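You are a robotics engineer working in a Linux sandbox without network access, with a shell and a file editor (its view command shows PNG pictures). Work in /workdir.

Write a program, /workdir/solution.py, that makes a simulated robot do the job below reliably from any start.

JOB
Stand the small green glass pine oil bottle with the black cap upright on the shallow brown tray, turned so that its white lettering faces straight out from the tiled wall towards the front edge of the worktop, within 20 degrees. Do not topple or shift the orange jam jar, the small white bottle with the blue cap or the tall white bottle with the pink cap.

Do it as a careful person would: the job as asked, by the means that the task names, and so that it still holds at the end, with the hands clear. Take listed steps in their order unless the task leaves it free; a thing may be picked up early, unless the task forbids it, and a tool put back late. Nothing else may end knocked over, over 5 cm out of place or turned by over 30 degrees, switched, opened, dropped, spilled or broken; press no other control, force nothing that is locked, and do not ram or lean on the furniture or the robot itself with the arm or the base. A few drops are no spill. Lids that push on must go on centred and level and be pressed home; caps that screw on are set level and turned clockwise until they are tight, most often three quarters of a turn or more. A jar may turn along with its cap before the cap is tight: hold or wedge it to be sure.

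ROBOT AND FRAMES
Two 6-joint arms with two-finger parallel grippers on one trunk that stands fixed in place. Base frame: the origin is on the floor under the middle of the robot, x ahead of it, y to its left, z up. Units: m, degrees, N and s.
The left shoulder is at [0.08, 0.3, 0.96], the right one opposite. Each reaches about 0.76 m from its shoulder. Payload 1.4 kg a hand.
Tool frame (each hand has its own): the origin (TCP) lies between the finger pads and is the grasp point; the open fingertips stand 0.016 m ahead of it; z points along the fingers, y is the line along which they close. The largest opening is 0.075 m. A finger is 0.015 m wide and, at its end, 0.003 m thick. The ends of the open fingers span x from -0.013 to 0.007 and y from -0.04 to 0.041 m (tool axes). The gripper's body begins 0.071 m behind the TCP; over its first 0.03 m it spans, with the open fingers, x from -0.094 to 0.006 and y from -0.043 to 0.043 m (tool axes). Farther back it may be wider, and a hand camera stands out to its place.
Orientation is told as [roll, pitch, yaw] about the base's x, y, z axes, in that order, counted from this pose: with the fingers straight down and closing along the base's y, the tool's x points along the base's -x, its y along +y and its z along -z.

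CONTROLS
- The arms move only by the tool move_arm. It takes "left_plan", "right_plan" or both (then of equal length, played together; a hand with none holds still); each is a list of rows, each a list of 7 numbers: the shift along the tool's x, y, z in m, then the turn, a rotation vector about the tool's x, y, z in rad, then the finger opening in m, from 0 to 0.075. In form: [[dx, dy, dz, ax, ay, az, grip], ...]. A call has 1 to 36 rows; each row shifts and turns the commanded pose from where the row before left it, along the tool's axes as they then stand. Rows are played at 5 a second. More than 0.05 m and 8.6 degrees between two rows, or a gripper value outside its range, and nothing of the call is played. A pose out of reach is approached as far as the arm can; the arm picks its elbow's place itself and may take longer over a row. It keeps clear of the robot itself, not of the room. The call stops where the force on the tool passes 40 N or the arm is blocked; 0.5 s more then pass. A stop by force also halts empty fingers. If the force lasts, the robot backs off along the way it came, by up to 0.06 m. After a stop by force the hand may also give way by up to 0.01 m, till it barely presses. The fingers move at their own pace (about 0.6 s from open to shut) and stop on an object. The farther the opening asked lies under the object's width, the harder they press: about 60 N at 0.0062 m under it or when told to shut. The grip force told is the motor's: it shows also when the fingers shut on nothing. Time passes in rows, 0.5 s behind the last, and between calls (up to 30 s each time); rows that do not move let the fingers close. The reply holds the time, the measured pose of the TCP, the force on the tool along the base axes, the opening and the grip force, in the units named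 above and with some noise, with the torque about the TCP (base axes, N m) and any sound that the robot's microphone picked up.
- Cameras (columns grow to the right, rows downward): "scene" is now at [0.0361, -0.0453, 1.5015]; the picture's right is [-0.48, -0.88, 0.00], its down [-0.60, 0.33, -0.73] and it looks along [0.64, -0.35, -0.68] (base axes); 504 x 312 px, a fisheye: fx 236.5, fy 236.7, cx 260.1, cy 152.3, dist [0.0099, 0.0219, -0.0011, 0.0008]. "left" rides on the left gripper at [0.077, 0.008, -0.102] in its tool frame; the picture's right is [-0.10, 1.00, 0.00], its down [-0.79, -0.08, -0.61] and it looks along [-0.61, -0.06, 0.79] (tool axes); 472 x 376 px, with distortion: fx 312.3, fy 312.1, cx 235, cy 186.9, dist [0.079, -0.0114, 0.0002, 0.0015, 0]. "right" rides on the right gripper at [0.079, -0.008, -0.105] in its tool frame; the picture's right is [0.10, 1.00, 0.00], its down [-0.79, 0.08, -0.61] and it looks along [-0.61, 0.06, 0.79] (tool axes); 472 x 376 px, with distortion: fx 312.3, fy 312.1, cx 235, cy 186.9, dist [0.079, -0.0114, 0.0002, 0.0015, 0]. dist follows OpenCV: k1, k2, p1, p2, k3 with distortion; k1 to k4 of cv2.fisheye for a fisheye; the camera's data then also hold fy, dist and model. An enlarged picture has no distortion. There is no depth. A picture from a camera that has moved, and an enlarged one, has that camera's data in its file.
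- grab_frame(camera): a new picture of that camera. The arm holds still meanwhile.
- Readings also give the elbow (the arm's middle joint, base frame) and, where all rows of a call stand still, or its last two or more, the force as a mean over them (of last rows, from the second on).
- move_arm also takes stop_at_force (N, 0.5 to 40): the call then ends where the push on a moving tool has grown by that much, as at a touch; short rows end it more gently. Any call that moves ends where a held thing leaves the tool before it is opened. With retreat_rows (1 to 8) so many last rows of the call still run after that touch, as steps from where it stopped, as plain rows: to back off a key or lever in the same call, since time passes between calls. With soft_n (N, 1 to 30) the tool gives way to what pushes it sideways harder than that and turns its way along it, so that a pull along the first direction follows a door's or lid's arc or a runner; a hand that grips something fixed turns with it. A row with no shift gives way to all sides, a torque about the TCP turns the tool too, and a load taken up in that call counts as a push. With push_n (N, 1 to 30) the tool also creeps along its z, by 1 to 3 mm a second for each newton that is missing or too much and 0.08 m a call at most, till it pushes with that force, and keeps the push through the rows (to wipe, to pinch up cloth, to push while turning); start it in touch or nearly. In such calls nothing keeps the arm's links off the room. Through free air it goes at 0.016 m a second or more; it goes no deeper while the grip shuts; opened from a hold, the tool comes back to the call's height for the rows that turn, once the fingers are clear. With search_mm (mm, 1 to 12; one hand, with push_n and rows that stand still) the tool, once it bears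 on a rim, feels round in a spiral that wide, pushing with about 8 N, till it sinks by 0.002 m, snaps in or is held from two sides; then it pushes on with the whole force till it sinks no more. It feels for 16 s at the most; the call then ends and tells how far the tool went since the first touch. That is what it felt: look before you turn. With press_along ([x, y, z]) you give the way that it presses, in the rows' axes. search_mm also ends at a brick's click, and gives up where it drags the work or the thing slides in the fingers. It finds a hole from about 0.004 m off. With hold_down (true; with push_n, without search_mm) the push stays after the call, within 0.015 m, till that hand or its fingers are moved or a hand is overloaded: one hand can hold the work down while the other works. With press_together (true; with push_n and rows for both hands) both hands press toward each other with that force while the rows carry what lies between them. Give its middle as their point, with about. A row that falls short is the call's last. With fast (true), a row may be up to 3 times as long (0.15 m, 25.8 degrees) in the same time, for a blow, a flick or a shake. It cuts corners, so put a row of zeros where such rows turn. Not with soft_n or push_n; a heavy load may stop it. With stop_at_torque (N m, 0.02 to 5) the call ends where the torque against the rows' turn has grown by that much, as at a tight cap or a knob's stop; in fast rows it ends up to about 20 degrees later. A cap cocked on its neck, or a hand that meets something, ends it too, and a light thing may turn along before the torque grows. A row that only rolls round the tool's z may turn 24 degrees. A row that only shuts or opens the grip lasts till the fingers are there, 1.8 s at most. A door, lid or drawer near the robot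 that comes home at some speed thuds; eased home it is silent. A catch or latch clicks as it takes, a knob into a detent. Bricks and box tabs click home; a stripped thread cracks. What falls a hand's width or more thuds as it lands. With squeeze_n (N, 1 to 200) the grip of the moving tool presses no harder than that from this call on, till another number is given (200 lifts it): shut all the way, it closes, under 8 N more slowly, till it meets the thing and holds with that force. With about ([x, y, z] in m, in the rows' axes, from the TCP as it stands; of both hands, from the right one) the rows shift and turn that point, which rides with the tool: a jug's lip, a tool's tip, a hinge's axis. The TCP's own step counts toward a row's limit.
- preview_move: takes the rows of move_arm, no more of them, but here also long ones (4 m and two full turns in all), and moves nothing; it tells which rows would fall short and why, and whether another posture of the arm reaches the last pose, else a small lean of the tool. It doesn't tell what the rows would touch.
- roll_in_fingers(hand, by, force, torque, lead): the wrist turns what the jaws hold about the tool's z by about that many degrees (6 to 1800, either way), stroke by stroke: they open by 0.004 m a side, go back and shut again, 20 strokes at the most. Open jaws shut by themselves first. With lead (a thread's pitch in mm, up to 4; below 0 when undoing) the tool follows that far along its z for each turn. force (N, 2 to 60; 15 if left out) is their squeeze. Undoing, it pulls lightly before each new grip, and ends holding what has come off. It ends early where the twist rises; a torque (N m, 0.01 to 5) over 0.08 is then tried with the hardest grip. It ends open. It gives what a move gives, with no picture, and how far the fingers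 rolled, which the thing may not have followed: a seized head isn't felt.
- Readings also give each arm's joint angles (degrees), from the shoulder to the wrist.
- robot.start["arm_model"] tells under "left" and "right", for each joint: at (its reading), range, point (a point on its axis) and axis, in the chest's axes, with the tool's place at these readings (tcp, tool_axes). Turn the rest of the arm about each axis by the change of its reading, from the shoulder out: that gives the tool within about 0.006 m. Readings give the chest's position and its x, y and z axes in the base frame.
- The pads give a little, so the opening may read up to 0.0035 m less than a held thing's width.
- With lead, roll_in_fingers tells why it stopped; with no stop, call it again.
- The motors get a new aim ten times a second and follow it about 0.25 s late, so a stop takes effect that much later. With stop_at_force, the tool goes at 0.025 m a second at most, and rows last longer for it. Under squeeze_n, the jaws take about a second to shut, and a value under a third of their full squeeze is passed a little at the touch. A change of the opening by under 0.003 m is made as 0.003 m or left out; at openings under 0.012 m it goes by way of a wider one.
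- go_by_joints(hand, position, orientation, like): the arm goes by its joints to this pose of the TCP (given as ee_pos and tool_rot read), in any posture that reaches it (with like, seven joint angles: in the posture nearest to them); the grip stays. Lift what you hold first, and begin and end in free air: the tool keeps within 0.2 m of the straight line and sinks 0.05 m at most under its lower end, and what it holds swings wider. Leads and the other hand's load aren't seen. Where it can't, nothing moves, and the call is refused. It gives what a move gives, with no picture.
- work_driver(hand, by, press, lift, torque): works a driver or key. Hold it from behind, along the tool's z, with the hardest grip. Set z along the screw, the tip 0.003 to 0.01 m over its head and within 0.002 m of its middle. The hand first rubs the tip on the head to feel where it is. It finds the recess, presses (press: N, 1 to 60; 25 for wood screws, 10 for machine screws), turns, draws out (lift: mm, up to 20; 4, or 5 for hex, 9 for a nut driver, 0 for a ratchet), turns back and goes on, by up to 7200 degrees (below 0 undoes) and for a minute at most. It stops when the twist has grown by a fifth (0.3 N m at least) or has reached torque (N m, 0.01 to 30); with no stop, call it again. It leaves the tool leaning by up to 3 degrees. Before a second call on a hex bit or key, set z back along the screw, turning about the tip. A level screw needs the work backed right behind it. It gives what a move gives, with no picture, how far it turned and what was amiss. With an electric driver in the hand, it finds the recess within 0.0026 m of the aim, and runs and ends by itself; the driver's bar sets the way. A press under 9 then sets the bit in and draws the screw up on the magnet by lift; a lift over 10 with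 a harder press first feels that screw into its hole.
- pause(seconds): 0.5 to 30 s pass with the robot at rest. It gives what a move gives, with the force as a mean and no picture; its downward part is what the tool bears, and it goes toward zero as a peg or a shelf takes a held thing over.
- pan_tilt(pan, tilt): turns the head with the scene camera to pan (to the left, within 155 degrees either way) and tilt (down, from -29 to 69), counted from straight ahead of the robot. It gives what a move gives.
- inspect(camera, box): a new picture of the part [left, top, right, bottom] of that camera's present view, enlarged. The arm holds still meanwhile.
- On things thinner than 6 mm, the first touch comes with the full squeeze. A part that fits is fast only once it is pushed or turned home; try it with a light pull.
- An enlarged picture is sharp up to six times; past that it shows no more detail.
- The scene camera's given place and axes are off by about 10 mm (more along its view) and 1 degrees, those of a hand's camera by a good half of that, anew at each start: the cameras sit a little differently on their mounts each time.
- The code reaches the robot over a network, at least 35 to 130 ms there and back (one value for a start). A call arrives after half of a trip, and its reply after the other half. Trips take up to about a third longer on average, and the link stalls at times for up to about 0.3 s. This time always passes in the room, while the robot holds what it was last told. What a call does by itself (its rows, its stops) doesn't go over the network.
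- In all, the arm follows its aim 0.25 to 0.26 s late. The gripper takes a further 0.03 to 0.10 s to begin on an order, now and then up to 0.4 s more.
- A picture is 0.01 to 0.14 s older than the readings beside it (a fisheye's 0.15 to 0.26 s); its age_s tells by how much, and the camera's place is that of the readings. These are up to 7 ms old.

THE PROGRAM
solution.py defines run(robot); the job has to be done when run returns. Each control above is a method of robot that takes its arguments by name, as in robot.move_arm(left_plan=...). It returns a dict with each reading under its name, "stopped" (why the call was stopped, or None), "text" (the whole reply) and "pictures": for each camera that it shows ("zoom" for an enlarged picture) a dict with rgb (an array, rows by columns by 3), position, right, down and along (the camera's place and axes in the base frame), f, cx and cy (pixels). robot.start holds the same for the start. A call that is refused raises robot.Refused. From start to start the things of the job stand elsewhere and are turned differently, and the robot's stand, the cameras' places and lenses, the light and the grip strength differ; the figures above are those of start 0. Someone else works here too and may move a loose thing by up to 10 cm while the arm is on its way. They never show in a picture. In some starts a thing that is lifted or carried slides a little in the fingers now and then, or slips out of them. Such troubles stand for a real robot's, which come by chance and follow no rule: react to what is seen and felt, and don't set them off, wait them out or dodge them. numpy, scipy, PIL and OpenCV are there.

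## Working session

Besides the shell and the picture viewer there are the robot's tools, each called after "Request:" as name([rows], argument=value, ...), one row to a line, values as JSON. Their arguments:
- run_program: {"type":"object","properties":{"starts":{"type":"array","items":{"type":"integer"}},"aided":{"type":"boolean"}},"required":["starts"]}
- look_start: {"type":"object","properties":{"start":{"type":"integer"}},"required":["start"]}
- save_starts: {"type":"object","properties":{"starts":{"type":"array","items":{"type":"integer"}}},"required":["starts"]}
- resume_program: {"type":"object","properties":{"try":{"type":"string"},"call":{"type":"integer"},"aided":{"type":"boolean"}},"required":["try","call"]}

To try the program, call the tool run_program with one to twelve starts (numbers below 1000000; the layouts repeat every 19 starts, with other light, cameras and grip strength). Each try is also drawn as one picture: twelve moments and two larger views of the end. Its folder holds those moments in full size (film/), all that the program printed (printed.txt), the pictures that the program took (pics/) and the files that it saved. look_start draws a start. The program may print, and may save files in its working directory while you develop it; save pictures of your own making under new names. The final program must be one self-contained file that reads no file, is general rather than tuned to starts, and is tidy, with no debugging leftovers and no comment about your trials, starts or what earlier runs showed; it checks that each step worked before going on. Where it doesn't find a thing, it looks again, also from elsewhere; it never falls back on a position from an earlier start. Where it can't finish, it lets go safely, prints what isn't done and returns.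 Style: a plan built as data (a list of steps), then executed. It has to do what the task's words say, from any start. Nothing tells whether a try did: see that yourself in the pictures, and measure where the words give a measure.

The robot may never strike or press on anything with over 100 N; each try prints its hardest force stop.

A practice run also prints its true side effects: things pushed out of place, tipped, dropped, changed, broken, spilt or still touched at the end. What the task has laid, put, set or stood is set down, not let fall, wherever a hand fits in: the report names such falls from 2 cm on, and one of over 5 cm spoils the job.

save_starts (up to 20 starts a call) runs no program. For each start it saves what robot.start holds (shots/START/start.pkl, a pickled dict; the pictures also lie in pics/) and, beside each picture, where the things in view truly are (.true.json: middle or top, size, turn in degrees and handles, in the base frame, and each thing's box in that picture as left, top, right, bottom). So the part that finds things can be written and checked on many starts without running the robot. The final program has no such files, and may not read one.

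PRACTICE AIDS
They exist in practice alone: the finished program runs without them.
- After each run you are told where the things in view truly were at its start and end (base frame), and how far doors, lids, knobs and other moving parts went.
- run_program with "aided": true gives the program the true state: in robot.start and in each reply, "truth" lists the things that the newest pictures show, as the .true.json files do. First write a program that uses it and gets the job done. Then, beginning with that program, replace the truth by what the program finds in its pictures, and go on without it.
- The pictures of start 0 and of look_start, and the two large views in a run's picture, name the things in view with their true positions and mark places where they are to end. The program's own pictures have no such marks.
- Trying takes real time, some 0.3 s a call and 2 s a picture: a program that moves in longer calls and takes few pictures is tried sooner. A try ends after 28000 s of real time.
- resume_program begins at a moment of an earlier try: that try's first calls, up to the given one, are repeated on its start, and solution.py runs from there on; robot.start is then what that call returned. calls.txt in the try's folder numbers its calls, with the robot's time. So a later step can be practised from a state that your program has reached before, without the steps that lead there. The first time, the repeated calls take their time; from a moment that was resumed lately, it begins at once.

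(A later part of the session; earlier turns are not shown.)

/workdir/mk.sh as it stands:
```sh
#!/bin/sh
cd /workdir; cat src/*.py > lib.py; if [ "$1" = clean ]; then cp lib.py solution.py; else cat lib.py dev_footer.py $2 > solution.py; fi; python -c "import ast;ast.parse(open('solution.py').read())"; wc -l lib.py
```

```bash
cd /workdir && cat src/d_robot.py src/e_planner.py
```

```text
# ---------------------------------------------------------------- cameras and arms

WIDE_OPEN = 0.075
FINGERTIPS = np.array([[0.007, -0.039, 0.014], [0.007, 0.039, 0.014]])
FRICTION = np.array([0.18, 0.55, 0.4, 0.4, 0.3, 0.25]) * DEGREE        # by how much each joint trails its aim
MOST_SAG = 2.5 * DEGREE
MID_POSTURE = np.array([0, 50, 60, 0, 90, 0]) * DEGREE
LEVER = np.array([1, 1, 1, 0.2, 0.2, 0.2])                             # weighs turns against shifts
UNKNOWN_ERRORS = np.diag(np.repeat([2 * DEGREE, 0.01, DEGREE], [6, 3, 3]) ** 2)
SIGHTING_NOISE = np.diag(np.repeat([0.002, 0.01], 3) ** 2)


class Camera:
    """Takes enlarged pictures. pose is where it is read to be; correction takes that to where it is."""

    def __init__(self, robot, name):
        picture = robot.start["pictures"][name]
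        self.robot, self.name, self.fisheye = robot, name, picture.get("model") == "fisheye"
        self.f, self.centre = picture["f"], np.array([picture["cx"], picture["cy"]])
        self.size = np.array(picture["rgb"].shape[1::-1])
        self.pose, self.correction = camera_pose(picture), np.eye(4)

    def enlarge(self, middle, half):
        half = np.minimum(half, self.size / 2)
        middle = np.clip(middle, half, self.size - half)
        box = np.rint([middle - half, middle + half]).astype(int).ravel().tolist()
        picture = self.robot.inspect(camera=self.name, box=box)["pictures"]["zoom"]
        return View(picture, self.correction @ camera_pose(picture))

    def look(self):
        return self.enlarge(self.centre, 0.55 * self.f if self.fisheye else self.size / 2)

    def look_at(self, point, radius):
        x, y, z, _ = inv(self.correction @ self.pose) @ [*point, 1]
        angle = min(np.arctan2(np.hypot(x, y), z), 1.5)
        offset = (angle if self.fisheye else np.tan(angle)) * unit(np.array([x, y]))
        return self.enlarge(self.centre + self.f * offset, self.f * radius / norm([x, y, z]))


def between(start, goal, parts):
    return moved(start, np.multiply.outer(parts, difference(goal, start)))


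def shares(start, goal, pace):
    """Even parts of a move, from 0 to 1, such that no step shifts by more than pace or turns by three times that."""
    change = difference(goal, start)
    return np.linspace(0, 1, int(max(norm(change[:3]), norm(change[3:]) / 3) / pace) + 2)


def felt_at(jacobian, lever):
    """The same motions as they show at the end of a lever."""
    return np.vstack([jacobian[:3] + np.cross(jacobian[3:].T, lever).T, jacobian[3:]])


class Arm:
    """An arm with soft joints. Poses in and out are true ones, as the head camera sees them."""

    def __init__(self, robot, hand):
        start, model = robot.start, robot.start["arm_model"][hand]
        real = norm(model["axis"], axis=1) > 0.5
        chest = frame(start["chest position"], np.transpose(start["chest axes"]))
        self.robot, self.hand, self.camera = robot, hand, Camera(robot, hand)
        self.pivots = apply(chest, np.array(model["point"])[real])
        self.axes = unit(np.array(model["axis"])[real]) @ turn_of(chest).T
        self.home = np.array(model["at"])[real] * DEGREE
        self.home_tool = chest @ frame(model["tcp"], spin(unspin(np.transpose(model["tool_axes"]))))
        self.limits = (np.array(model["range"])[real] + [6, -6]) * DEGREE
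        self.limits[2, 0] = 40 * DEGREE   # with a straighter elbow the arm sways
        self.head = frame(start["pictures"]["scene"]["position"])
        self.joints, self.sag, self.grip = self.home, np.zeros(6), WIDE_OPEN
        self.aim = self.read = self.read_pose(start)
        self.told_mount = self.mount = inv(self.aim) @ self.camera.pose
        self.forget()
        self.note(start)

    def forget(self):
        self.errors, self.doubt = np.zeros(12), UNKNOWN_ERRORS   # of the six joints and of the head camera's pose
        self.correct()

    def read_pose(self, reply):
        turn = Rotation.from_euler("xyz", reply[f"{self.hand}_tool_rot"], degrees=True).as_matrix()
        return frame(reply[f"{self.hand}_ee_pos"], turn @ pointing(0, 0))

    def note(self, reply):
        self.read, self.width = self.read_pose(reply), reply[f"{self.hand}_width"]
        self.joints = self.joints_for(self.read, self.joints, (-np.pi, np.pi))
        self.correct()

    def correct(self):
        self.drift = moved(self.head, self.errors[6:]) @ inv(self.head)
        self.tool = self.true_pose(self.joints)
        self.camera.pose = self.read @ self.told_mount
        self.camera.correction = self.tool @ self.mount @ inv(self.camera.pose)

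    def chain(self, joints):
        """The tool's pose at these joint angles, and its Jacobian."""
        link, pivots, axes = np.eye(4), [], []
        for pivot, axis, angle in zip(self.pivots, self.axes, np.moveaxis(joints - self.home, -1, 0)):
            turn = spin(np.multiply.outer(angle, axis))
            link = link @ frame(pivot - turn @ pivot, turn)
            pivots.append(place_of(link) + turn_of(link) @ pivot)
            axes.append(turn_of(link) @ axis)
        tool = link @ self.home_tool
        return tool, np.moveaxis(np.concatenate([np.cross(axes, place_of(tool) - pivots), axes], -1), 0, -1)

    def true_pose(self, joints):
        return self.drift @ self.chain(joints + self.errors[:6])[0]

    def joints_for(self, goal, joints, limits):
        """The joint angles within the limits that come nearest to a pose."""
        low, high = limits
        for _ in range(40):
            tool, jacobian = self.chain(joints)
            pull = np.swapaxes(jacobian, -1, -2) * LEVER ** 2
            urge = (pull @ difference(goal, tool)[..., None])[..., 0]
            pinned = np.where(urge > 0, joints >= high, joints <= low)
            step = (inv(pull @ jacobian + np.eye(6) * np.where(pinned, 1e3, 2e-4)[..., None]) @ urge[..., None])[..., 0]
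            before, joints = joints, np.clip(joints + step / np.maximum(3 * abs(step).max(-1, keepdims=True), 1), low, high)
            if abs(joints - before).max() < 1e-4:
                break
        return joints

    def readings_for(self, goal, near):
        offsets = self.errors[:6]
        return self.joints_for(inv(self.drift) @ goal, near + offsets, self.limits.T + offsets) - offsets

    def strain(self, goal):
        """A cost for poses near or beyond the limits of the arm's reach, as they truly lie or as they are read."""
        costs = []
        for pose, offsets in ((goal, 0), (inv(self.drift) @ goal, self.errors[:6])):
            low, high = self.limits.T + offsets
            joints = self.joints_for(pose, MID_POSTURE, (low, high))
            margin = np.minimum(joints - low, high - joints).min(-1)
            shortfall = norm(LEVER * difference(pose, self.chain(joints)[0]), axis=-1)
            costs.append(20 * ramp(margin, 20 * DEGREE, 0) ** 2 + 10000 * shortfall)
        return np.maximum(*costs)

    def learn(self, known, fit):
        """Correct the readings by a thing that the head has placed and the hand has seen.

        Gives the seen pose, corrected; or None, and learns nothing, if the thing can't be where it was.
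        """
        tool, jacobian = self.chain(self.joints + self.errors[:6])
        effect = np.hstack([felt_at(jacobian, place_of(known) - place_of(tool)),
                            felt_at(np.eye(6), place_of(known) - place_of(self.head))])
        spread = effect @ self.doubt @ effect.T + inv(fit.certainty / 4 + 1e-3 * np.eye(6)) + SIGHTING_NOISE
        surprise = difference(known, fit.pose)
        if surprise[:3] @ inv(spread[:3, :3] + 0.004 ** 2 * np.eye(3)) @ surprise[:3] > 16:
            return None
        gain, before = self.doubt @ effect.T @ inv(spread), self.tool
        self.errors, self.doubt = self.errors + gain @ surprise, self.doubt - gain @ effect @ self.doubt
        self.correct()
        return self.tool @ inv(before) @ fit.pose

    def play(self, aims, **options):
        """Send the arm's aim through these poses and wait for it to settle."""
        corners = [self.aim, *aims, aims[-1], aims[-1]]
        aims = np.concatenate([[self.aim], *(between(a, b, shares(a, b, 0.045)[1:]) for a, b in zip(corners, corners[1:]))])
        steps = inv(aims[:-1]) @ aims[1:]
        rows = np.c_[place_of(steps), unspin(turn_of(steps)), np.full(len(steps), self.grip)].tolist()
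        for first in range(0, len(rows), 36):
            reply = self.robot.move_arm(**{f"{self.hand}_plan": rows[first:first + 36]}, **options)
            self.aim = aims[min(first + 36, len(rows))]
            self.note(reply)
            if reply["stopped"] or "out of reach" in reply["text"]:
                self.aim, self.sag = self.read, np.zeros(6)
                raise Trouble(f"the {self.hand} arm was stopped: {reply['stopped'] or 'out of reach'}")

    def set_grip(self, width, **options):
        self.grip = width
        self.play([self.aim], **options)

    def move(self, goal, pace=0.035):
        """Go straight to a pose, aiming ahead by the joints' sag and friction."""
        time = shares(self.tool, goal, pace / 1.5)
        eased = time ** 2 * (3 - 2 * time)
        joints = self.readings_for(between(self.tool, goal, eased), self.joints)
        ways = np.clip(np.gradient(joints, eased, axis=0) / (0.3 * DEGREE), -1, 1)
        self.play(self.chain(joints + self.sag + FRICTION * ways)[0])
        sag = self.sag + joints[-1] - self.joints
        self.sag = sag / max(abs(sag).max() / MOST_SAG, 1)

    def miss(self, goal):
        return norm(LEVER * difference(goal, self.tool))

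    def reach(self, goal, within, pace=0.02):
        """Move to a pose and make up for what the arm falls short."""
        for _ in range(4):
            self.move(goal, pace)
            if self.miss(goal) < within:
                return
        if self.miss(goal) > within + 0.008:
            raise Trouble(f"the {self.hand} hand stays {self.miss(goal):.3f} m from where it is sent")


# ---------------------------------------------------------------- choosing a grasp and a way

GRIPPER = np.array([  # balls that hold it at its working opening: x, y, z and radius in the tool's frame
    (-0.003, -0.030, 0.008, 0.006), (-0.003, 0.030, 0.008, 0.006),
    (-0.012, -0.031, -0.022, 0.011), (-0.012, 0.031, -0.022, 0.011),
    (-0.030, -0.028, -0.055, 0.019), (-0.030, 0.028, -0.055, 0.019),
    (-0.025, 0, -0.095, 0.045), (-0.070, 0, -0.095, 0.045), (-0.040, 0, -0.170, 0.050),
    (0.076, -0.012, -0.104, 0.02), (0.076, 0.012, -0.104, 0.02)])
BODY = np.array([(0, 0, 0.0185, RADIUS), (0, 0, 0.05, RADIUS), (0, 0, 0.082, 0.011)])
GRASPS = (  # height on the bottle, tilt of the fingers and roll of the wrist in degrees, cost
    (0.036, 45, 0, 1), (0.036, 50, 0, 0), (0.038, 55, 0, 0), (0.042, 58, 0, 1), (0.047, 61, 0, 3), (0.052, 64, 0, 7))
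GRASP_DEPTH = 0.003
APPROACH = ((0.15, 0.04), (0.085, 0.02), (0.045, 0.005), (0, 0))   # back from the grasp, and up
RETREAT = (0.06, 0.035)
TRUNK_RADIUS = 0.2
LIFT = 0.034
HOPELESS = 150


def crowding(gap, room):
    return np.maximum(1 - gap.min(-1) / room, 0) ** 3


class Scene(NamedTuple):
    tray: np.ndarray
    facing: float            # bearing that points out of the wall
    neighbours: dict         # name: place
    bottle: Fit = None

    @property
    def level(self):
        return self.tray[2, 3]

    def agrees_with(self, other):
        return all(norm(place_of(a) - place_of(b)) < 0.015
                   for a, b in ((self.tray, other.tray), (self.bottle.pose, other.bottle.pose)))

    def beyond(self, points, half_sides):
        """How far points lie outside a rectangle round the tray's middle."""
        return (abs(((points - place_of(self.tray)) @ turn_of(self.tray))[..., :2]) - half_sides).max(-1)

    def ground(self, point):
        return self.level + TRAY_FLOOR * (self.beyond(point, TRAY_INSIDE) < 0)

    def over_rim(self, foot):
        return (self.beyond(foot, TRAY_INSIDE) > -RADIUS - 0.008) & (self.beyond(foot, TRAY_OUTSIDE) < RADIUS + 0.012)

    def settled(self, view, pose):
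        """A bottle pose, slid along the line of sight till it rests on the worktop or the tray."""
        lowest = min(apply(pose, BOTTLE[0][0])[:, 2]) - pose[2, 3]
        ground = self.ground(view.on_level(place_of(pose), self.level - lowest))
        return frame(view.on_level(place_of(pose), ground - lowest), turn_of(pose))

    def risk(self, pose, balls, lowest=0.01):
        """A cost for bringing these balls near the trunk, a neighbour, or less than lowest over the worktop or the rim."""
        points, radii = apply(pose, balls[:, :3]), balls[:, 3]
        heights, cost = points[..., 2] - self.level, 40 * crowding(norm(points[..., :2], axis=-1) - TRUNK_RADIUS - radii, 0.03)
        if lowest:
            rim = np.hypot(np.maximum(abs(self.beyond(points, TRAY_OUTSIDE - 0.004)) - 0.004, 0), np.maximum(heights - TRAY_RIM, 0))
            cost = cost + 30 * crowding(np.minimum(heights, rim) - radii, lowest)
        for name, place in self.neighbours.items():
            aside = norm(points[..., :2] - place, axis=-1)
            gaps = np.min([np.maximum(aside - radius, heights - height) for radius, height in NEIGHBOURS[name].bulk], 0)
            cost = cost + NEIGHBOURS[name].care * crowding(gaps - radii, 0.032)
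        return cost

    def faults(self):
        """What is still amiss with the bottle."""
        pose = self.bottle.pose
        checks = (("upright", pose[2, 2] > np.cos(10 * DEGREE)),
                  ("on the tray", self.beyond(place_of(pose), TRAY_INSIDE) < 0.004 - RADIUS),
                  ("facing out from the wall",
                   self.bottle.lettering > LEGIBLE and abs(wrap(bearing(pose[:3, 0]) - self.facing)) < 14 * DEGREE))
        return [f"the bottle is not {what}" for what, good in checks if not good]


class Choice(NamedTuple):
    cost: float
    arm: Arm
    side: np.ndarray         # a turn about the bottle's axis, after which the hand comes along x
    grasp: np.ndarray        # the tool's pose on the bottle so turned
    goal: np.ndarray         # the pose in which the bottle is to stand

    def tool(self, bottle, back=0.0, up=0.0):
        return bottle @ self.side @ frame((-back, 0, up)) @ self.grasp


def effort(scene, arm, bottles, grasp, way):
    """A cost for having the hand on bottles in these poses, and for the way to or from them."""
    risks = [scene.risk(bottles @ frame((-back, 0, up)) @ grasp, GRIPPER) for back, up in way]
    return arm.strain(bottles @ grasp) + np.max(risks, 0)


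def best_goals(scene, arm, grasp, sides):
    """For a grasp from each of these sides of the bottle: the least cost of standing it on the tray, and its pose there."""
    angles = np.arange(0, 360, 5) * DEGREE
    spots = apply(scene.tray, grid(np.linspace(-0.05, 0.05, 11), (0,), (TRAY_FLOOR,)))
    stands = frame(spots[:, None], yawed(scene.facing + angles))
    cost = effort(scene, arm, stands, grasp, ((0, 0), RETREAT)) + scene.risk(stands, BODY, 0)
    cost += 30 * crowding(-scene.beyond(spots, TRAY_INSIDE - RADIUS)[:, None, None], 0.025)
    cost += 20 * norm(spots - place_of(scene.tray), axis=1)[:, None]
    askew = abs(wrap(angles - sides[:, None])) / DEGREE
    total = cost + np.where(askew < 11, askew ** 2 / 10, 30 + askew / 4)[:, None]   # more than a little takes another round
    total = total.reshape(len(sides), -1)
    return total.min(1), stands.reshape(-1, 4, 4)[total.argmin(1)] @ frame(turn=yawed(-sides))


def choices(scene, arm):
    """For each way to hold the bottle, the best side to take it from and the best place to stand it."""
    angles = np.arange(0, 360, 5) * DEGREE
    sides = frame(turn=yawed(angles))
    for height, tilt, roll, cost in GRASPS:
        grasp = frame((GRASP_DEPTH, 0, height), pointing(0, tilt * DEGREE) @ yawed(roll * DEGREE))
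        take = cost + effort(scene, arm, scene.bottle.pose @ sides, grasp, APPROACH)
        if take.min() < HOPELESS:
            stand, goals = best_goals(scene, arm, grasp, angles)
            best = (take + stand).argmin()
            yield Choice(take[best] + stand[best], arm, sides[best], grasp, goals[best])


def carrying_way(scene, arm, held, goal):
    """Bottle poses along the safest low arc from where it is held to a goal, none of them over the tray's rim."""
    parts = np.linspace(0, 1, 25)
    straight = between(arm.tool, goal @ inv(held), parts)
    bends = grid(np.linspace(-0.08, 0.08, 9), np.linspace(-0.08, 0.08, 9), (0,))
    tools = frame(place_of(straight) + 4 * (parts * (1 - parts))[:, None] * bends[:, None], turn_of(straight))
    probes = tools[:, 2:-2:2]
    lengths = norm(np.diff(place_of(tools), axis=1), axis=2).sum(1)
    cost = (arm.strain(probes) + scene.risk(probes, GRIPPER) + scene.risk(probes @ held, BODY)).mean(1) + 20 * lengths
    if cost.min() > HOPELESS / 3:
        raise Trouble("there is no clear way to the tray")
    stops = [arm.tool @ held]
    for pose in tools[cost.argmin(), :-3] @ held:
        if norm(LEVER * difference(pose, stops[-1])) > 0.05 and not scene.over_rim(place_of(pose)):
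            stops.append(pose)
    return stops[1:] + [goal]
```

```bash
cd /workdir && cat src/f_job.py; cat dev_footer.py; cat rep.py; cat ed.py; cat sh2.py
```

```text
# ---------------------------------------------------------------- the job

HEAD_POSES = ((0, 42), (30, 42), (-30, 42), (0, 58), (0, 28))
TRAVEL_HEIGHT = 0.23
OPENING = 0.058
SQUEEZE = 25
BODY_WIDTH = (0.030, 0.041)
HIGHEST_HOLD, CAP_HEIGHT = 0.059, 0.08
ROUNDS = 6


def raised(pose, by):
    return frame(by * UP) @ pose


def upright(pose):
    """The pose turned the shortest way, about its origin, till its z is vertical."""
    return frame(place_of(pose), aligned(turn_of(pose), UP))


def aligned(turn, axis):
    """These axes turned the shortest way till their z lies along an axis."""
    normal = np.cross(turn[:, 2], axis)
    return spin(normal * np.arctan2(norm(normal), turn[:, 2] @ axis) / (norm(normal) + 1e-12)) @ turn


class Job:
    """The steps of the job. Each checks its outcome and raises Trouble if it has not worked."""

    def __init__(self, robot):
        self.robot, self.head = robot, Camera(robot, "scene")
        self.arms = [Arm(robot, hand) for hand in ("left", "right")]
        self.arm = None       # the arm that is out of its parking place
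        self.scene = self.choice = self.head_pose = None
        self.confirmed = False    # whether the last two looks round have shown the same
        self.bottle = None    # the bottle's pose as the hand camera last saw it
        self.held = None      # its pose in the tool's frame while it is held

    # -- seeing

    def turn_head(self, pan, tilt):
        self.robot.pan_tilt(pan=pan, tilt=tilt)
        view = self.head.look()
        self.head.pose = frame(view.eye, view.axes)
        return view

    def fit_tray(self, guess):
        fit = fit_outline(self.head.look_at(place_of(guess), 0.15), TRAY, guess, (0.05, 0.05, 0.05, 0.01, 0.01, 0.2))
        return upright(fit.pose) if fit.quality > 0.47 else None

    def find_tray(self, view):
        levels = [self.scene.level] if self.scene else np.arange(0.7, 1.15, 0.04)
        return next((tray for tray in map(self.fit_tray, guess_trays(view, levels)[:3]) if tray is not None), None)

    def find_bottle(self, camera, view, scene):
        for guess in guess_bottles(view, place_of(scene.tray), np.geomspace(0.7, 1.6, 7))[:4]:
            middle = view.on_level(apply(guess, 0.03 * UP)[0], scene.level + 0.03)
            close = camera.look_at(middle + 0.01 * UP, 0.1)
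            fit = fit_bottle(close, guess_bottles(close, middle, (0.92, 1, 1.08))[:1], 0.05, 0.02)
            if fit and abs(fit.pose[2, 3] - scene.level) < 0.05:
                return fit._replace(pose=scene.settled(close, upright(fit.pose)))
        return None

    def find_neighbours(self, view, scene):
        places = {name: find_neighbour(view, looks, place_of(scene.tray)) for name, looks in NEIGHBOURS.items()}
        return {name: place for name, place in places.items() if place is not None}

    def survey(self):
        scene = None
        for head_pose in HEAD_POSES:
            view = self.turn_head(*head_pose)
            if scene is None:
                tray = self.find_tray(view)
                if tray is None:
                    continue
                scene, self.head_pose = Scene(tray, wall_normal(view), {}), head_pose
            scene = scene._replace(bottle=scene.bottle or self.find_bottle(self.head, view, scene),
                                   neighbours=self.find_neighbours(view, scene) | scene.neighbours)
            if scene.bottle and len(scene.neighbours) == len(NEIGHBOURS):
                break
        if scene is None or scene.bottle is None:
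            raise Trouble(f"the {'tray' if scene is None else 'bottle'} is not to be seen")
        self.confirmed = self.scene is not None and scene.agrees_with(self.scene)
        self.scene, self.bottle = scene, scene.bottle.pose

    def check_tray(self):
        """See from the head that the tray has not gone elsewhere."""
        view, known = self.turn_head(*self.head_pose), self.scene.tray
        for guess in [known, *guess_trays(view, [self.scene.level])[:2]]:
            tray = self.fit_tray(guess)
            if tray is None:
                continue
            tray = frame(view.on_level(place_of(tray), self.scene.level), turn_of(tray))
            if norm(place_of(tray) - place_of(known)) > 0.012:
                self.scene = self.scene._replace(tray=tray)
                raise Trouble("the tray has moved")
            break
        return view

    def check_scene(self):
        for name, place in self.find_neighbours(self.check_tray(), self.scene).items():
            if norm(place - self.scene.neighbours.get(name, place)) > 0.03 and not self.confirmed:
                raise Trouble(f"the {name} seems to have moved")

    # -- moving the empty hand

    def aloft(self, tool):
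        return raised(tool, max(self.scene.level + TRAVEL_HEIGHT - tool[2, 3], 0))

    def travel(self, goal):
        for pose in (self.aloft(self.arm.tool), self.aloft(goal), goal):
            if self.arm.miss(pose) > 0.015:
                self.arm.move(pose)

    def park(self):
        arm = self.arm
        self.travel(arm.true_pose(arm.home))
        arm.forget()
        self.arm = None

    # -- the steps

    def choose(self):
        options = [choice for arm in ([self.arm] if self.arm else self.arms) for choice in choices(self.scene, arm)]
        self.choice = min(options, key=lambda choice: choice.cost, default=None)
        if self.choice is None or self.choice.cost > HOPELESS:
            raise Trouble("no hand can get at the bottle and the tray safely")
        self.arm = self.choice.arm

    def check_camera(self):
        """Find where the hand camera sits by the fingertips, seen against the light wall."""
        arm = self.arm
        if arm.mount is not arm.told_mount:
            return
        arm.set_grip(WIDE_OPEN)
        place = (place_of(self.scene.tray) + place_of(arm.home_tool)) / 2
        for turn, tilt in ((0, 60), (-20, 68), (20, 68)):
            axes = pointing(self.scene.facing + (180 + turn) * DEGREE, tilt * DEGREE)
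            self.travel(self.aloft(frame(place, axes)))
            eye = locate_camera(arm.camera.look(), apply(arm.tool, FINGERTIPS))
            if eye is not None:
                arm.mount = frame(apply(inv(arm.tool), eye)[0], turn_of(arm.mount))
                arm.correct()
                return
        print("The fingertips don't show clearly; the hand camera's place is taken as told.")

    def sight_tray(self):
        """See the tray from the hand, turned much as it will be when it stands the bottle there."""
        arm, tray = self.arm, self.scene.tray
        wanted = bearing((self.choice.goal @ self.choice.side)[:3, 0])
        turns = np.arange(-180, 180, 15) * DEGREE
        lookouts = drawn_back(frame(place_of(tray), pointing(wanted + turns, 32 * DEGREE)), 0.22, 0.17)
        for lookout in lookouts[np.argsort(arm.strain(lookouts) + self.scene.risk(lookouts, GRIPPER) + 5 * abs(turns))[:3]]:
            self.travel(lookout)
            view = arm.camera.look()
            guesses = [view.eye + norm(place_of(tray) - view.eye) * unit(place_of(guess) - view.eye)
                       for guess in guess_trays(view, [self.scene.level])[:2]]
            starts = frame(np.array([place_of(tray), *guesses]), turn_of(tray))
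            fits = [fit_outline(view, TRAY, start, (0.04, 0.04, 0.04, 0.07, 0.07, 0.1)) for start in starts]
            fit = max(fits, key=lambda fit: fit.quality)
            if fit.quality > 0.42:
                if arm.learn(tray, fit) is None:
                    raise Trouble("the tray has moved")
                return
        raise Trouble("the hand camera doesn't find the tray")

    def sight_bottle(self):
        arm, known = self.arm, self.scene.bottle.pose
        middle = apply(self.bottle, 0.045 * UP)[0]
        view = arm.camera.look_at(middle, 0.1)
        guesses = guess_bottles(view, middle, (0.85, 0.92, 1, 1.08, 1.17), (turn_of(known),))
        fit = fit_bottle(view, [self.bottle, *guesses[:1]], 0.02, 0.07)
        if fit and norm(fit.pose[:2, 3] - self.bottle[:2, 3]) > 0.028 and not self.confirmed:
            raise Trouble("the bottle seems to have moved")
        seen = fit and arm.learn(frame(place_of(known), aligned(turn_of(fit.pose), known[:3, 2])), fit)
        if seen is None:
            raise Trouble("the bottle is no longer where it was")
        self.bottle = frame(place_of(seen) + 0.036 * (seen[:3, 2] - known[:3, 2]), turn_of(known))

    def hover(self, back, up):
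        self.arm.grip = OPENING
        self.travel(self.choice.tool(self.bottle, back, up))
        self.sight_bottle()

    def close_in(self, back, up):
        self.choose()
        self.arm.reach(self.choice.tool(self.bottle, back, up), 0.008)
        self.sight_bottle()

    def straddle(self):
        self.choose()
        for _ in range(3):
            self.arm.reach(self.choice.tool(self.bottle), 0.004, 0.01)
            self.sight_bottle()
            if norm(place_of(self.choice.tool(self.bottle)) - place_of(self.arm.tool)) < 0.004:
                return
        if self.arm.miss(self.choice.tool(self.bottle)) > 0.01:
            raise Trouble("the fingers don't get round the bottle")

    def grip(self):
        arm = self.arm
        arm.set_grip(0.0, squeeze_n=8)
        self.held = inv(arm.tool) @ self.bottle
        self.check_width()
        arm.set_grip(0.0, squeeze_n=SQUEEZE)
        self.check_hold()

    def check_width(self):
        if not BODY_WIDTH[0] < self.arm.width < BODY_WIDTH[1]:
            raise Trouble(f"the fingers stand at {self.arm.width:.3f} m, not on the bottle's body")

    def check_hold(self):
        """See how the bottle now sits in the fingers."""
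        arm = self.arm
        self.check_width()
        expected = arm.tool @ self.held
        fit = fit_bottle(arm.camera.look(), expected @ frame(np.outer((0, -0.012, 0.012), UP)), 0.008, 0.004)
        if fit:
            turned = fit.lettering and abs(difference(fit.pose, expected)[3:] @ expected[:3, 2]) > 8 * DEGREE
            self.held = inv(arm.tool) @ frame(place_of(fit.pose), turn_of(fit.pose if turned else expected))
        if inv(self.held)[2, 3] > HIGHEST_HOLD and self.scene.beyond(place_of(expected), TRAY_INSIDE) > -RADIUS:
            raise Trouble("the bottle has slid too far down in the fingers")

    def bring(self, bottle, within):
        self.arm.reach(bottle @ inv(self.held), within, 0.015)
        self.check_hold()

    def lift(self):
        self.bring(self.choice.tool(self.bottle, 0.02, LIFT) @ inv(self.choice.tool(np.eye(4))), 0.006)

    def carry(self):
        for pose in carrying_way(self.scene, self.arm, self.held, raised(self.choice.goal, LIFT - TRAY_FLOOR)):
            self.bring(pose, 0.01)

    def foot_height(self):
        bottle = self.arm.tool @ self.held
        return min(apply(bottle, BOTTLE[0][0])[:, 2]) - self.scene.ground(place_of(bottle))

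    def lower(self):
        self.bring(raised(self.choice.goal, 0.014), 0.004)

    def touch_down(self):
        """Sink in short steps till the hand comes no lower."""
        arm, stalls = self.arm, 0
        for _ in range(20):
            before = arm.tool[2, 3]
            arm.move(raised(arm.tool, -0.004), 0.004)
            stalls = stalls + 1 if before - arm.tool[2, 3] < 0.0015 else 0
            if stalls >= (2 if self.foot_height() < 0.008 else 4):
                return
        raise Trouble("the bottle finds no footing")

    def let_go(self):
        self.held = None
        self.arm.set_grip(OPENING)
        if self.arm.width < OPENING - 0.01:
            raise Trouble("the fingers don't open")

    def withdraw(self):
        self.arm.move(drawn_back(self.arm.tool, *RETREAT), 0.015)
        self.park()

    def put_aside(self):
        """Stand the held bottle on the nearest flat place."""
        arm, scene = self.arm, self.scene
        if arm.width < BODY_WIDTH[0]:
            self.held = inv(arm.tool) @ frame(place_of(arm.tool) - CAP_HEIGHT * UP, turn_of(arm.tool @ self.held))
        if scene.over_rim(place_of(arm.tool @ self.held)):
            arm.reach(raised(arm.tool, np.clip(0.025 - self.foot_height(), 0.001, 0.022)), 0.006)
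            shifts = grid(*[np.linspace(-0.06, 0.06, 13)] * 2, (0,))
            tools = frame(shifts) @ arm.tool
            cost = arm.strain(tools) + scene.risk(tools, GRIPPER) + scene.risk(tools @ self.held, BODY, 0)
            cost += HOPELESS * scene.over_rim(place_of(tools @ self.held)) + 300 * norm(shifts, axis=1)
            arm.reach(tools[cost.argmin()], 0.005, 0.01)
        self.touch_down()

    def recover(self):
        """Set down what is held, let go and park, as far as each of these works."""
        if self.arm:
            holding = self.held is not None and self.arm.width > 0.012
            for action in [self.put_aside] * holding + [self.let_go, self.withdraw]:
                try:
                    action()
                except (Trouble, self.robot.Refused) as trouble:
                    print(f"While getting clear: {trouble}.")


class Step(NamedTuple):
    name: str
    action: callable
    arguments: tuple = ()


PLAN = [
    Step("choose a hand", Job.choose),
    Step("check the hand camera", Job.check_camera),
    Step("sight the tray", Job.sight_tray),
    Step("choose the side", Job.choose),
    Step("hover before the bottle", Job.hover, APPROACH[0]),
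    Step("close in", Job.close_in, APPROACH[1]),
    Step("line up", Job.close_in, APPROACH[2]),
    Step("bring the fingers round the bottle", Job.straddle),
    Step("grip", Job.grip),
    Step("lift", Job.lift),
    Step("see that nothing has moved", Job.check_scene),
    Step("carry the bottle over the tray and turn it", Job.carry),
    Step("see that the tray is still there", Job.check_tray),
    Step("lower", Job.lower),
    Step("set the bottle down", Job.touch_down),
    Step("let go", Job.let_go),
    Step("withdraw", Job.withdraw),
]


def run(robot):
    job = Job(robot)
    for rounds_left in reversed(range(ROUNDS + 1)):
        doing = "look round"
        try:
            job.survey()
            undone = job.scene.faults()
            if not undone:
                print("Done: the bottle stands on the tray with its lettering facing out from the wall.")
                return
            for doing, action, arguments in PLAN if rounds_left else ():
                action(job, *arguments)
        except (Trouble, robot.Refused) as trouble:
            undone = [f"could not {doing}: {trouble}"]
            print(f"Could not {doing}: {trouble}.")
            job.recover()
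    print(f"Not done: {'; '.join(undone)}.")


# ================= dev logging (not part of the final program)
import pickle as _pk, time as _tm, traceback as _tb
_log = open("log.txt", "w"); _rec = []; _S = dict(truth={}, clock=0, step="", n=0)
def _p(*a): print(*a, file=_log, flush=True)
def _mm(v): return (np.asarray(v) * 1000).round().astype(int).tolist()
def _dg(v): return np.degrees(v).round(1).tolist()
class _Robot:
    def __init__(s, r): s.r = r; s.start = r.start; s.Refused = r.Refused
    def __getattr__(s, n):
        def f(**k):
            rep = getattr(s.r, n)(**k); _S["n"] += 1
            _S["clock"] = rep.get("clock", _S["clock"])
            for t in rep.get("truth", []): _S["truth"][t["name"]] = t
            if n == "inspect": _S["pic"] = rep["pictures"]["zoom"]
            if rep.get("stopped") or "out of reach" in rep["text"]: _p("   !!", rep.get("stopped"), [l for l in rep["text"].split("\n") if "out of reach" in l])
            if n == "move_arm":
                _S["last"] = rep
                _S["snd"] = [l for l in rep["text"].split("\n") if "sound" in l.lower() or "heard" in l.lower()]
                if _S["snd"]: _p("   sound", _S["snd"])
            return rep
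        return f
def _bt():
    t = _S["truth"].get("pine oil bottle")
    return "" if not t else f"B {_mm(t['centre'])} yaw {t['yaw']} tilt {t['tilt']}"
_move = Arm.move
def _m(s, goal, *a, **k):
    try: _move(s, goal, *a, **k)
    finally:
        d = difference(s.tool, goal)
        _p(f"   #{_S['n']} t{_S['clock']} mv", _mm(place_of(s.tool)), "err", _mm(d[:3]), _dg(d[3:]), "sag", _dg(s.sag), "w", s.width, _bt(), "q", np.degrees(s.joints).round().astype(int).tolist(), "aim", _mm(place_of(s.aim)), "read", _mm(place_of(s.read)), "F", _S["last"][s.hand + "_force"], *([] if abs(np.delete(_S["last"][s.hand + "_joint angles"], 2) - np.degrees(s.joints)).max() < 1 else ["JOINTS DIFFER", _S["last"][s.hand + "_joint angles"]]))
Arm.move = _m
_learn = Arm.learn
def _l(s, known, fit):
    d = difference(known, fit.pose); r = _learn(s, known, fit)
    _p("   learn", _mm(d[:3]), _dg(d[3:]), "left", None if r is None else (_mm(difference(known, r)[:3]), _dg(difference(known, r)[3:])), "dq", _dg(s.errors[:6]), _mm(s.errors[6:9]), "q", round(fit.quality, 2))
    return r
Arm.learn = _l
_enl = Camera.enlarge
def _e(s, m, h):
    v = _enl(s, m, h); pic = dict(_S["pic"]); pic["rgb"] = cv2.imencode(".png", pic["rgb"])[1]
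    v.rec = dict(step=_S["step"], cam=s.name, pic=pic, pose=frame(v.eye, v.axes), truth=dict(_S["truth"]), n=_S["n"], fits=[], tool=_S["job"].arm.tool if _S["job"].arm else None); _rec.append(v.rec)
    return v
Camera.enlarge = _e
_fb = fit_bottle
def fit_bottle(view, starts, *a, **k):
    starts = list(starts); t = _tm.time(); f = _fb(view, starts, *a, **k)
    view.rec["fits"].append((starts, a, f and tuple(f)))
    _p(f"   pic{len(_rec) - 1} fit", f and (_mm(place_of(f.pose)), "lean", _dg(f.pose[:2, 2]), "dir", _dg(bearing(f.pose[:3, 0])), round(float(f.quality), 2), round(float(f.lettering), 2)), round(_tm.time() - t, 1), _bt())
    return f
def _wrap(fn, name):
    def g(job, *a):
        _S["step"] = name; _S["job"] = job; t = _tm.time(); _p("==", name, a, f"#{_S['n']}")
        try:
            return fn(job, *a)
        except Trouble as e: _p("   TROUBLE", e); raise
        finally:
            if name == "survey" and job.scene:
                sc = job.scene; _p("   tray", _mm(place_of(sc.tray)), _dg(bearing(sc.tray[:3, 0])), "facing", _dg(sc.facing), {k[:4]: _mm(v) for k, v in sc.neighbours.items()}, "bottle", _mm(place_of(sc.bottle.pose)), sc.faults())
            if "camera" in name: _p("   mount", _mm(place_of(job.arm.mount) - place_of(job.arm.told_mount)))
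    return g
_cho = Job.choose
def _c2(job):
    t = _tm.time(); _cho(job); c = job.choice
    _p("   choice", round(float(c.cost), 1), c.arm.hand, "tilt", _dg(np.arccos(-c.grasp[2, 2])), "head", _dg(bearing(c.tool(job.bottle)[:3, 2])), _dg(bearing(c.tool(c.goal)[:3, 2])), "goal", _mm(place_of(c.goal)), _dg(bearing(c.goal[:3, 0])), "elbow", _dg(c.arm.readings_for(c.tool(job.bottle), MID_POSTURE)[2]), round(_tm.time() - t, 1))
Job.choose = _c2
PLAN = [s._replace(action=_c2) if s.action is _cho else s for s in PLAN]
_fo = Job.fit_tray
def _f2(job, g):
    r = _fo(job, g); _p(f"   pic{len(_rec) - 1} tray fit", r is not None and _mm(place_of(r))); return r
Job.fit_tray = _f2
_fn = find_neighbour
def find_neighbour(v, n, a):
    r = _fn(v, n, a)
    if _S["step"] != "survey": _p("   neighbour", n.marks[0][0], r is not None and _mm(r))
    return r
_ch = Job.check_hold
def _c(job):
    try: _ch(job)
    finally:
        if job.held is not None:
            d = inv(job.held @ job.choice.side); _p("   held tcp", _mm(place_of(d)), "turn", _dg(unspin(turn_of(d) @ turn_of(job.choice.grasp).T)), "foot", _mm(job.foot_height()), "w", job.arm.width)
Job.check_hold = _c
PLAN = [s._replace(action=_wrap(s.action, s.name)) for s in PLAN]
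Job.survey = _wrap(Job.survey, "survey"); Job.recover = _wrap(Job.recover, "recover")
_run = run
def run(robot):
    t = _tm.time()
    try: _run(_Robot(robot))
    except Exception: _p(_tb.format_exc()); raise
    finally: _p("END", _S["clock"], _S["n"], round(_tm.time() - t), _bt()); _pk.dump(_rec, open("rec.pkl", "wb"))
import sys,glob,re,os
for d in sorted(glob.glob(f'runs/{sys.argv[1]}_start*'),key=lambda d:int(d.split('start')[1])):
    if not os.path.exists(d+'/log.txt'): print(d,'no log'); continue
    L=open(d+'/log.txt').read().split('\n'); o=['mine%d'%min([int(x) for x in re.findall(r' q \[-?\d+, -?\d+, (\d+)',' '.join(L))] or [0])]
    for l in L:
        if 'choice' in l: ch=l.split()
        if '== grip' in l: o.append(f"t{ch[4]} h{ch[6]} e{ch[-2]} c{ch[1]}")
        if 'held tcp' in l: o.append('z'+re.search(r'tcp \[.*?, .*?, (.*?)\]',l)[1])
        if 'TROUBLE' in l or '!!' in l or 'Traceback' in l or 'sound' in l: o.append('\n     '+l.strip()[:130])
    tilts=[int(x) for x in re.findall(r'tilt (\d+)\b(?!\.)',' '.join(l for l in L if ' mv ' in l))]
    print(d[5:],*o,'maxtilt',max(tilts,default=None),[l for l in L if l.startswith('END')])
def sub(path, a, b):
    s=open(path).read(); assert s.count(a)==1, (path, a, s.count(a)); open(path,'w').write(s.replace(a,b))
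def between(path, a, b, new):
    s=open(path).read(); assert s.count(a)==1, (path, a, s.count(a)); i=s.index(a); j=s.index(b,i+1) if b else len(s); open(path,'w').write(s[:i]+new+s[j:])
A,B,C,D,E,F=['src/'+n+'.py' for n in 'a_geometry b_things c_vision d_robot e_planner f_job'.split()]
import sys,pickle,numpy as np,cv2
from lib import *
def load(d):
    R=pickle.load(open(f'runs/{d}/rec.pkl','rb'))
    for r in R: r['pic']['rgb']=cv2.imdecode(r['pic']['rgb'],1)
    return R
def view(r): return View(r['pic'],r['pose'])
def draw(r,parts=None,pose=None,H=330,text=''):
    im=r['pic']['rgb'].copy(); im=np.uint8(255*(im/255.)**0.8)
    if pose is not None:
        v=view(r)
        for rim,_,_ in outline(v,parts,pose):
            for p in v.project(rim): cv2.circle(im,(int(p[0]*16),int(p[1]*16)),16,(255,0,255),-1,cv2.LINE_AA,4)
    if r['cam']!='scene': im=im[::-1,::-1]
    im=cv2.resize(im,(int(im.shape[1]*H/im.shape[0]),H),interpolation=cv2.INTER_AREA)
    cv2.putText(im,text,(4,16),0,.5,(255,255,0),1,cv2.LINE_AA); return im
def sheet(ims,n=5):
    rows=[np.hstack(ims[i:i+n]) for i in range(0,len(ims),n)]; w=max(r.shape[1] for r in rows)
    cv2.imwrite('my/z.png',np.vstack([np.pad(r,((0,0),(0,w-r.shape[1]),(0,0))) for r in rows])[:,:,::-1])
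if __name__=='__main__':
    ims=[]
    for a in sys.argv[1:]:
        d,ks=a.split(':'); R=load(d)
        for k in map(int,ks.split(',')):
            r=R[k]; f=r['fits'] and r['fits'][0][2]
            ims.append(draw(r,BOTTLE,f[0] if f else None,text=f"{d[-7:]} {k} {r['step'][:18]}"))
    sheet(ims)
```

```bash
cd /workdir && ./mk.sh
```

```text
1095 lib.py
```

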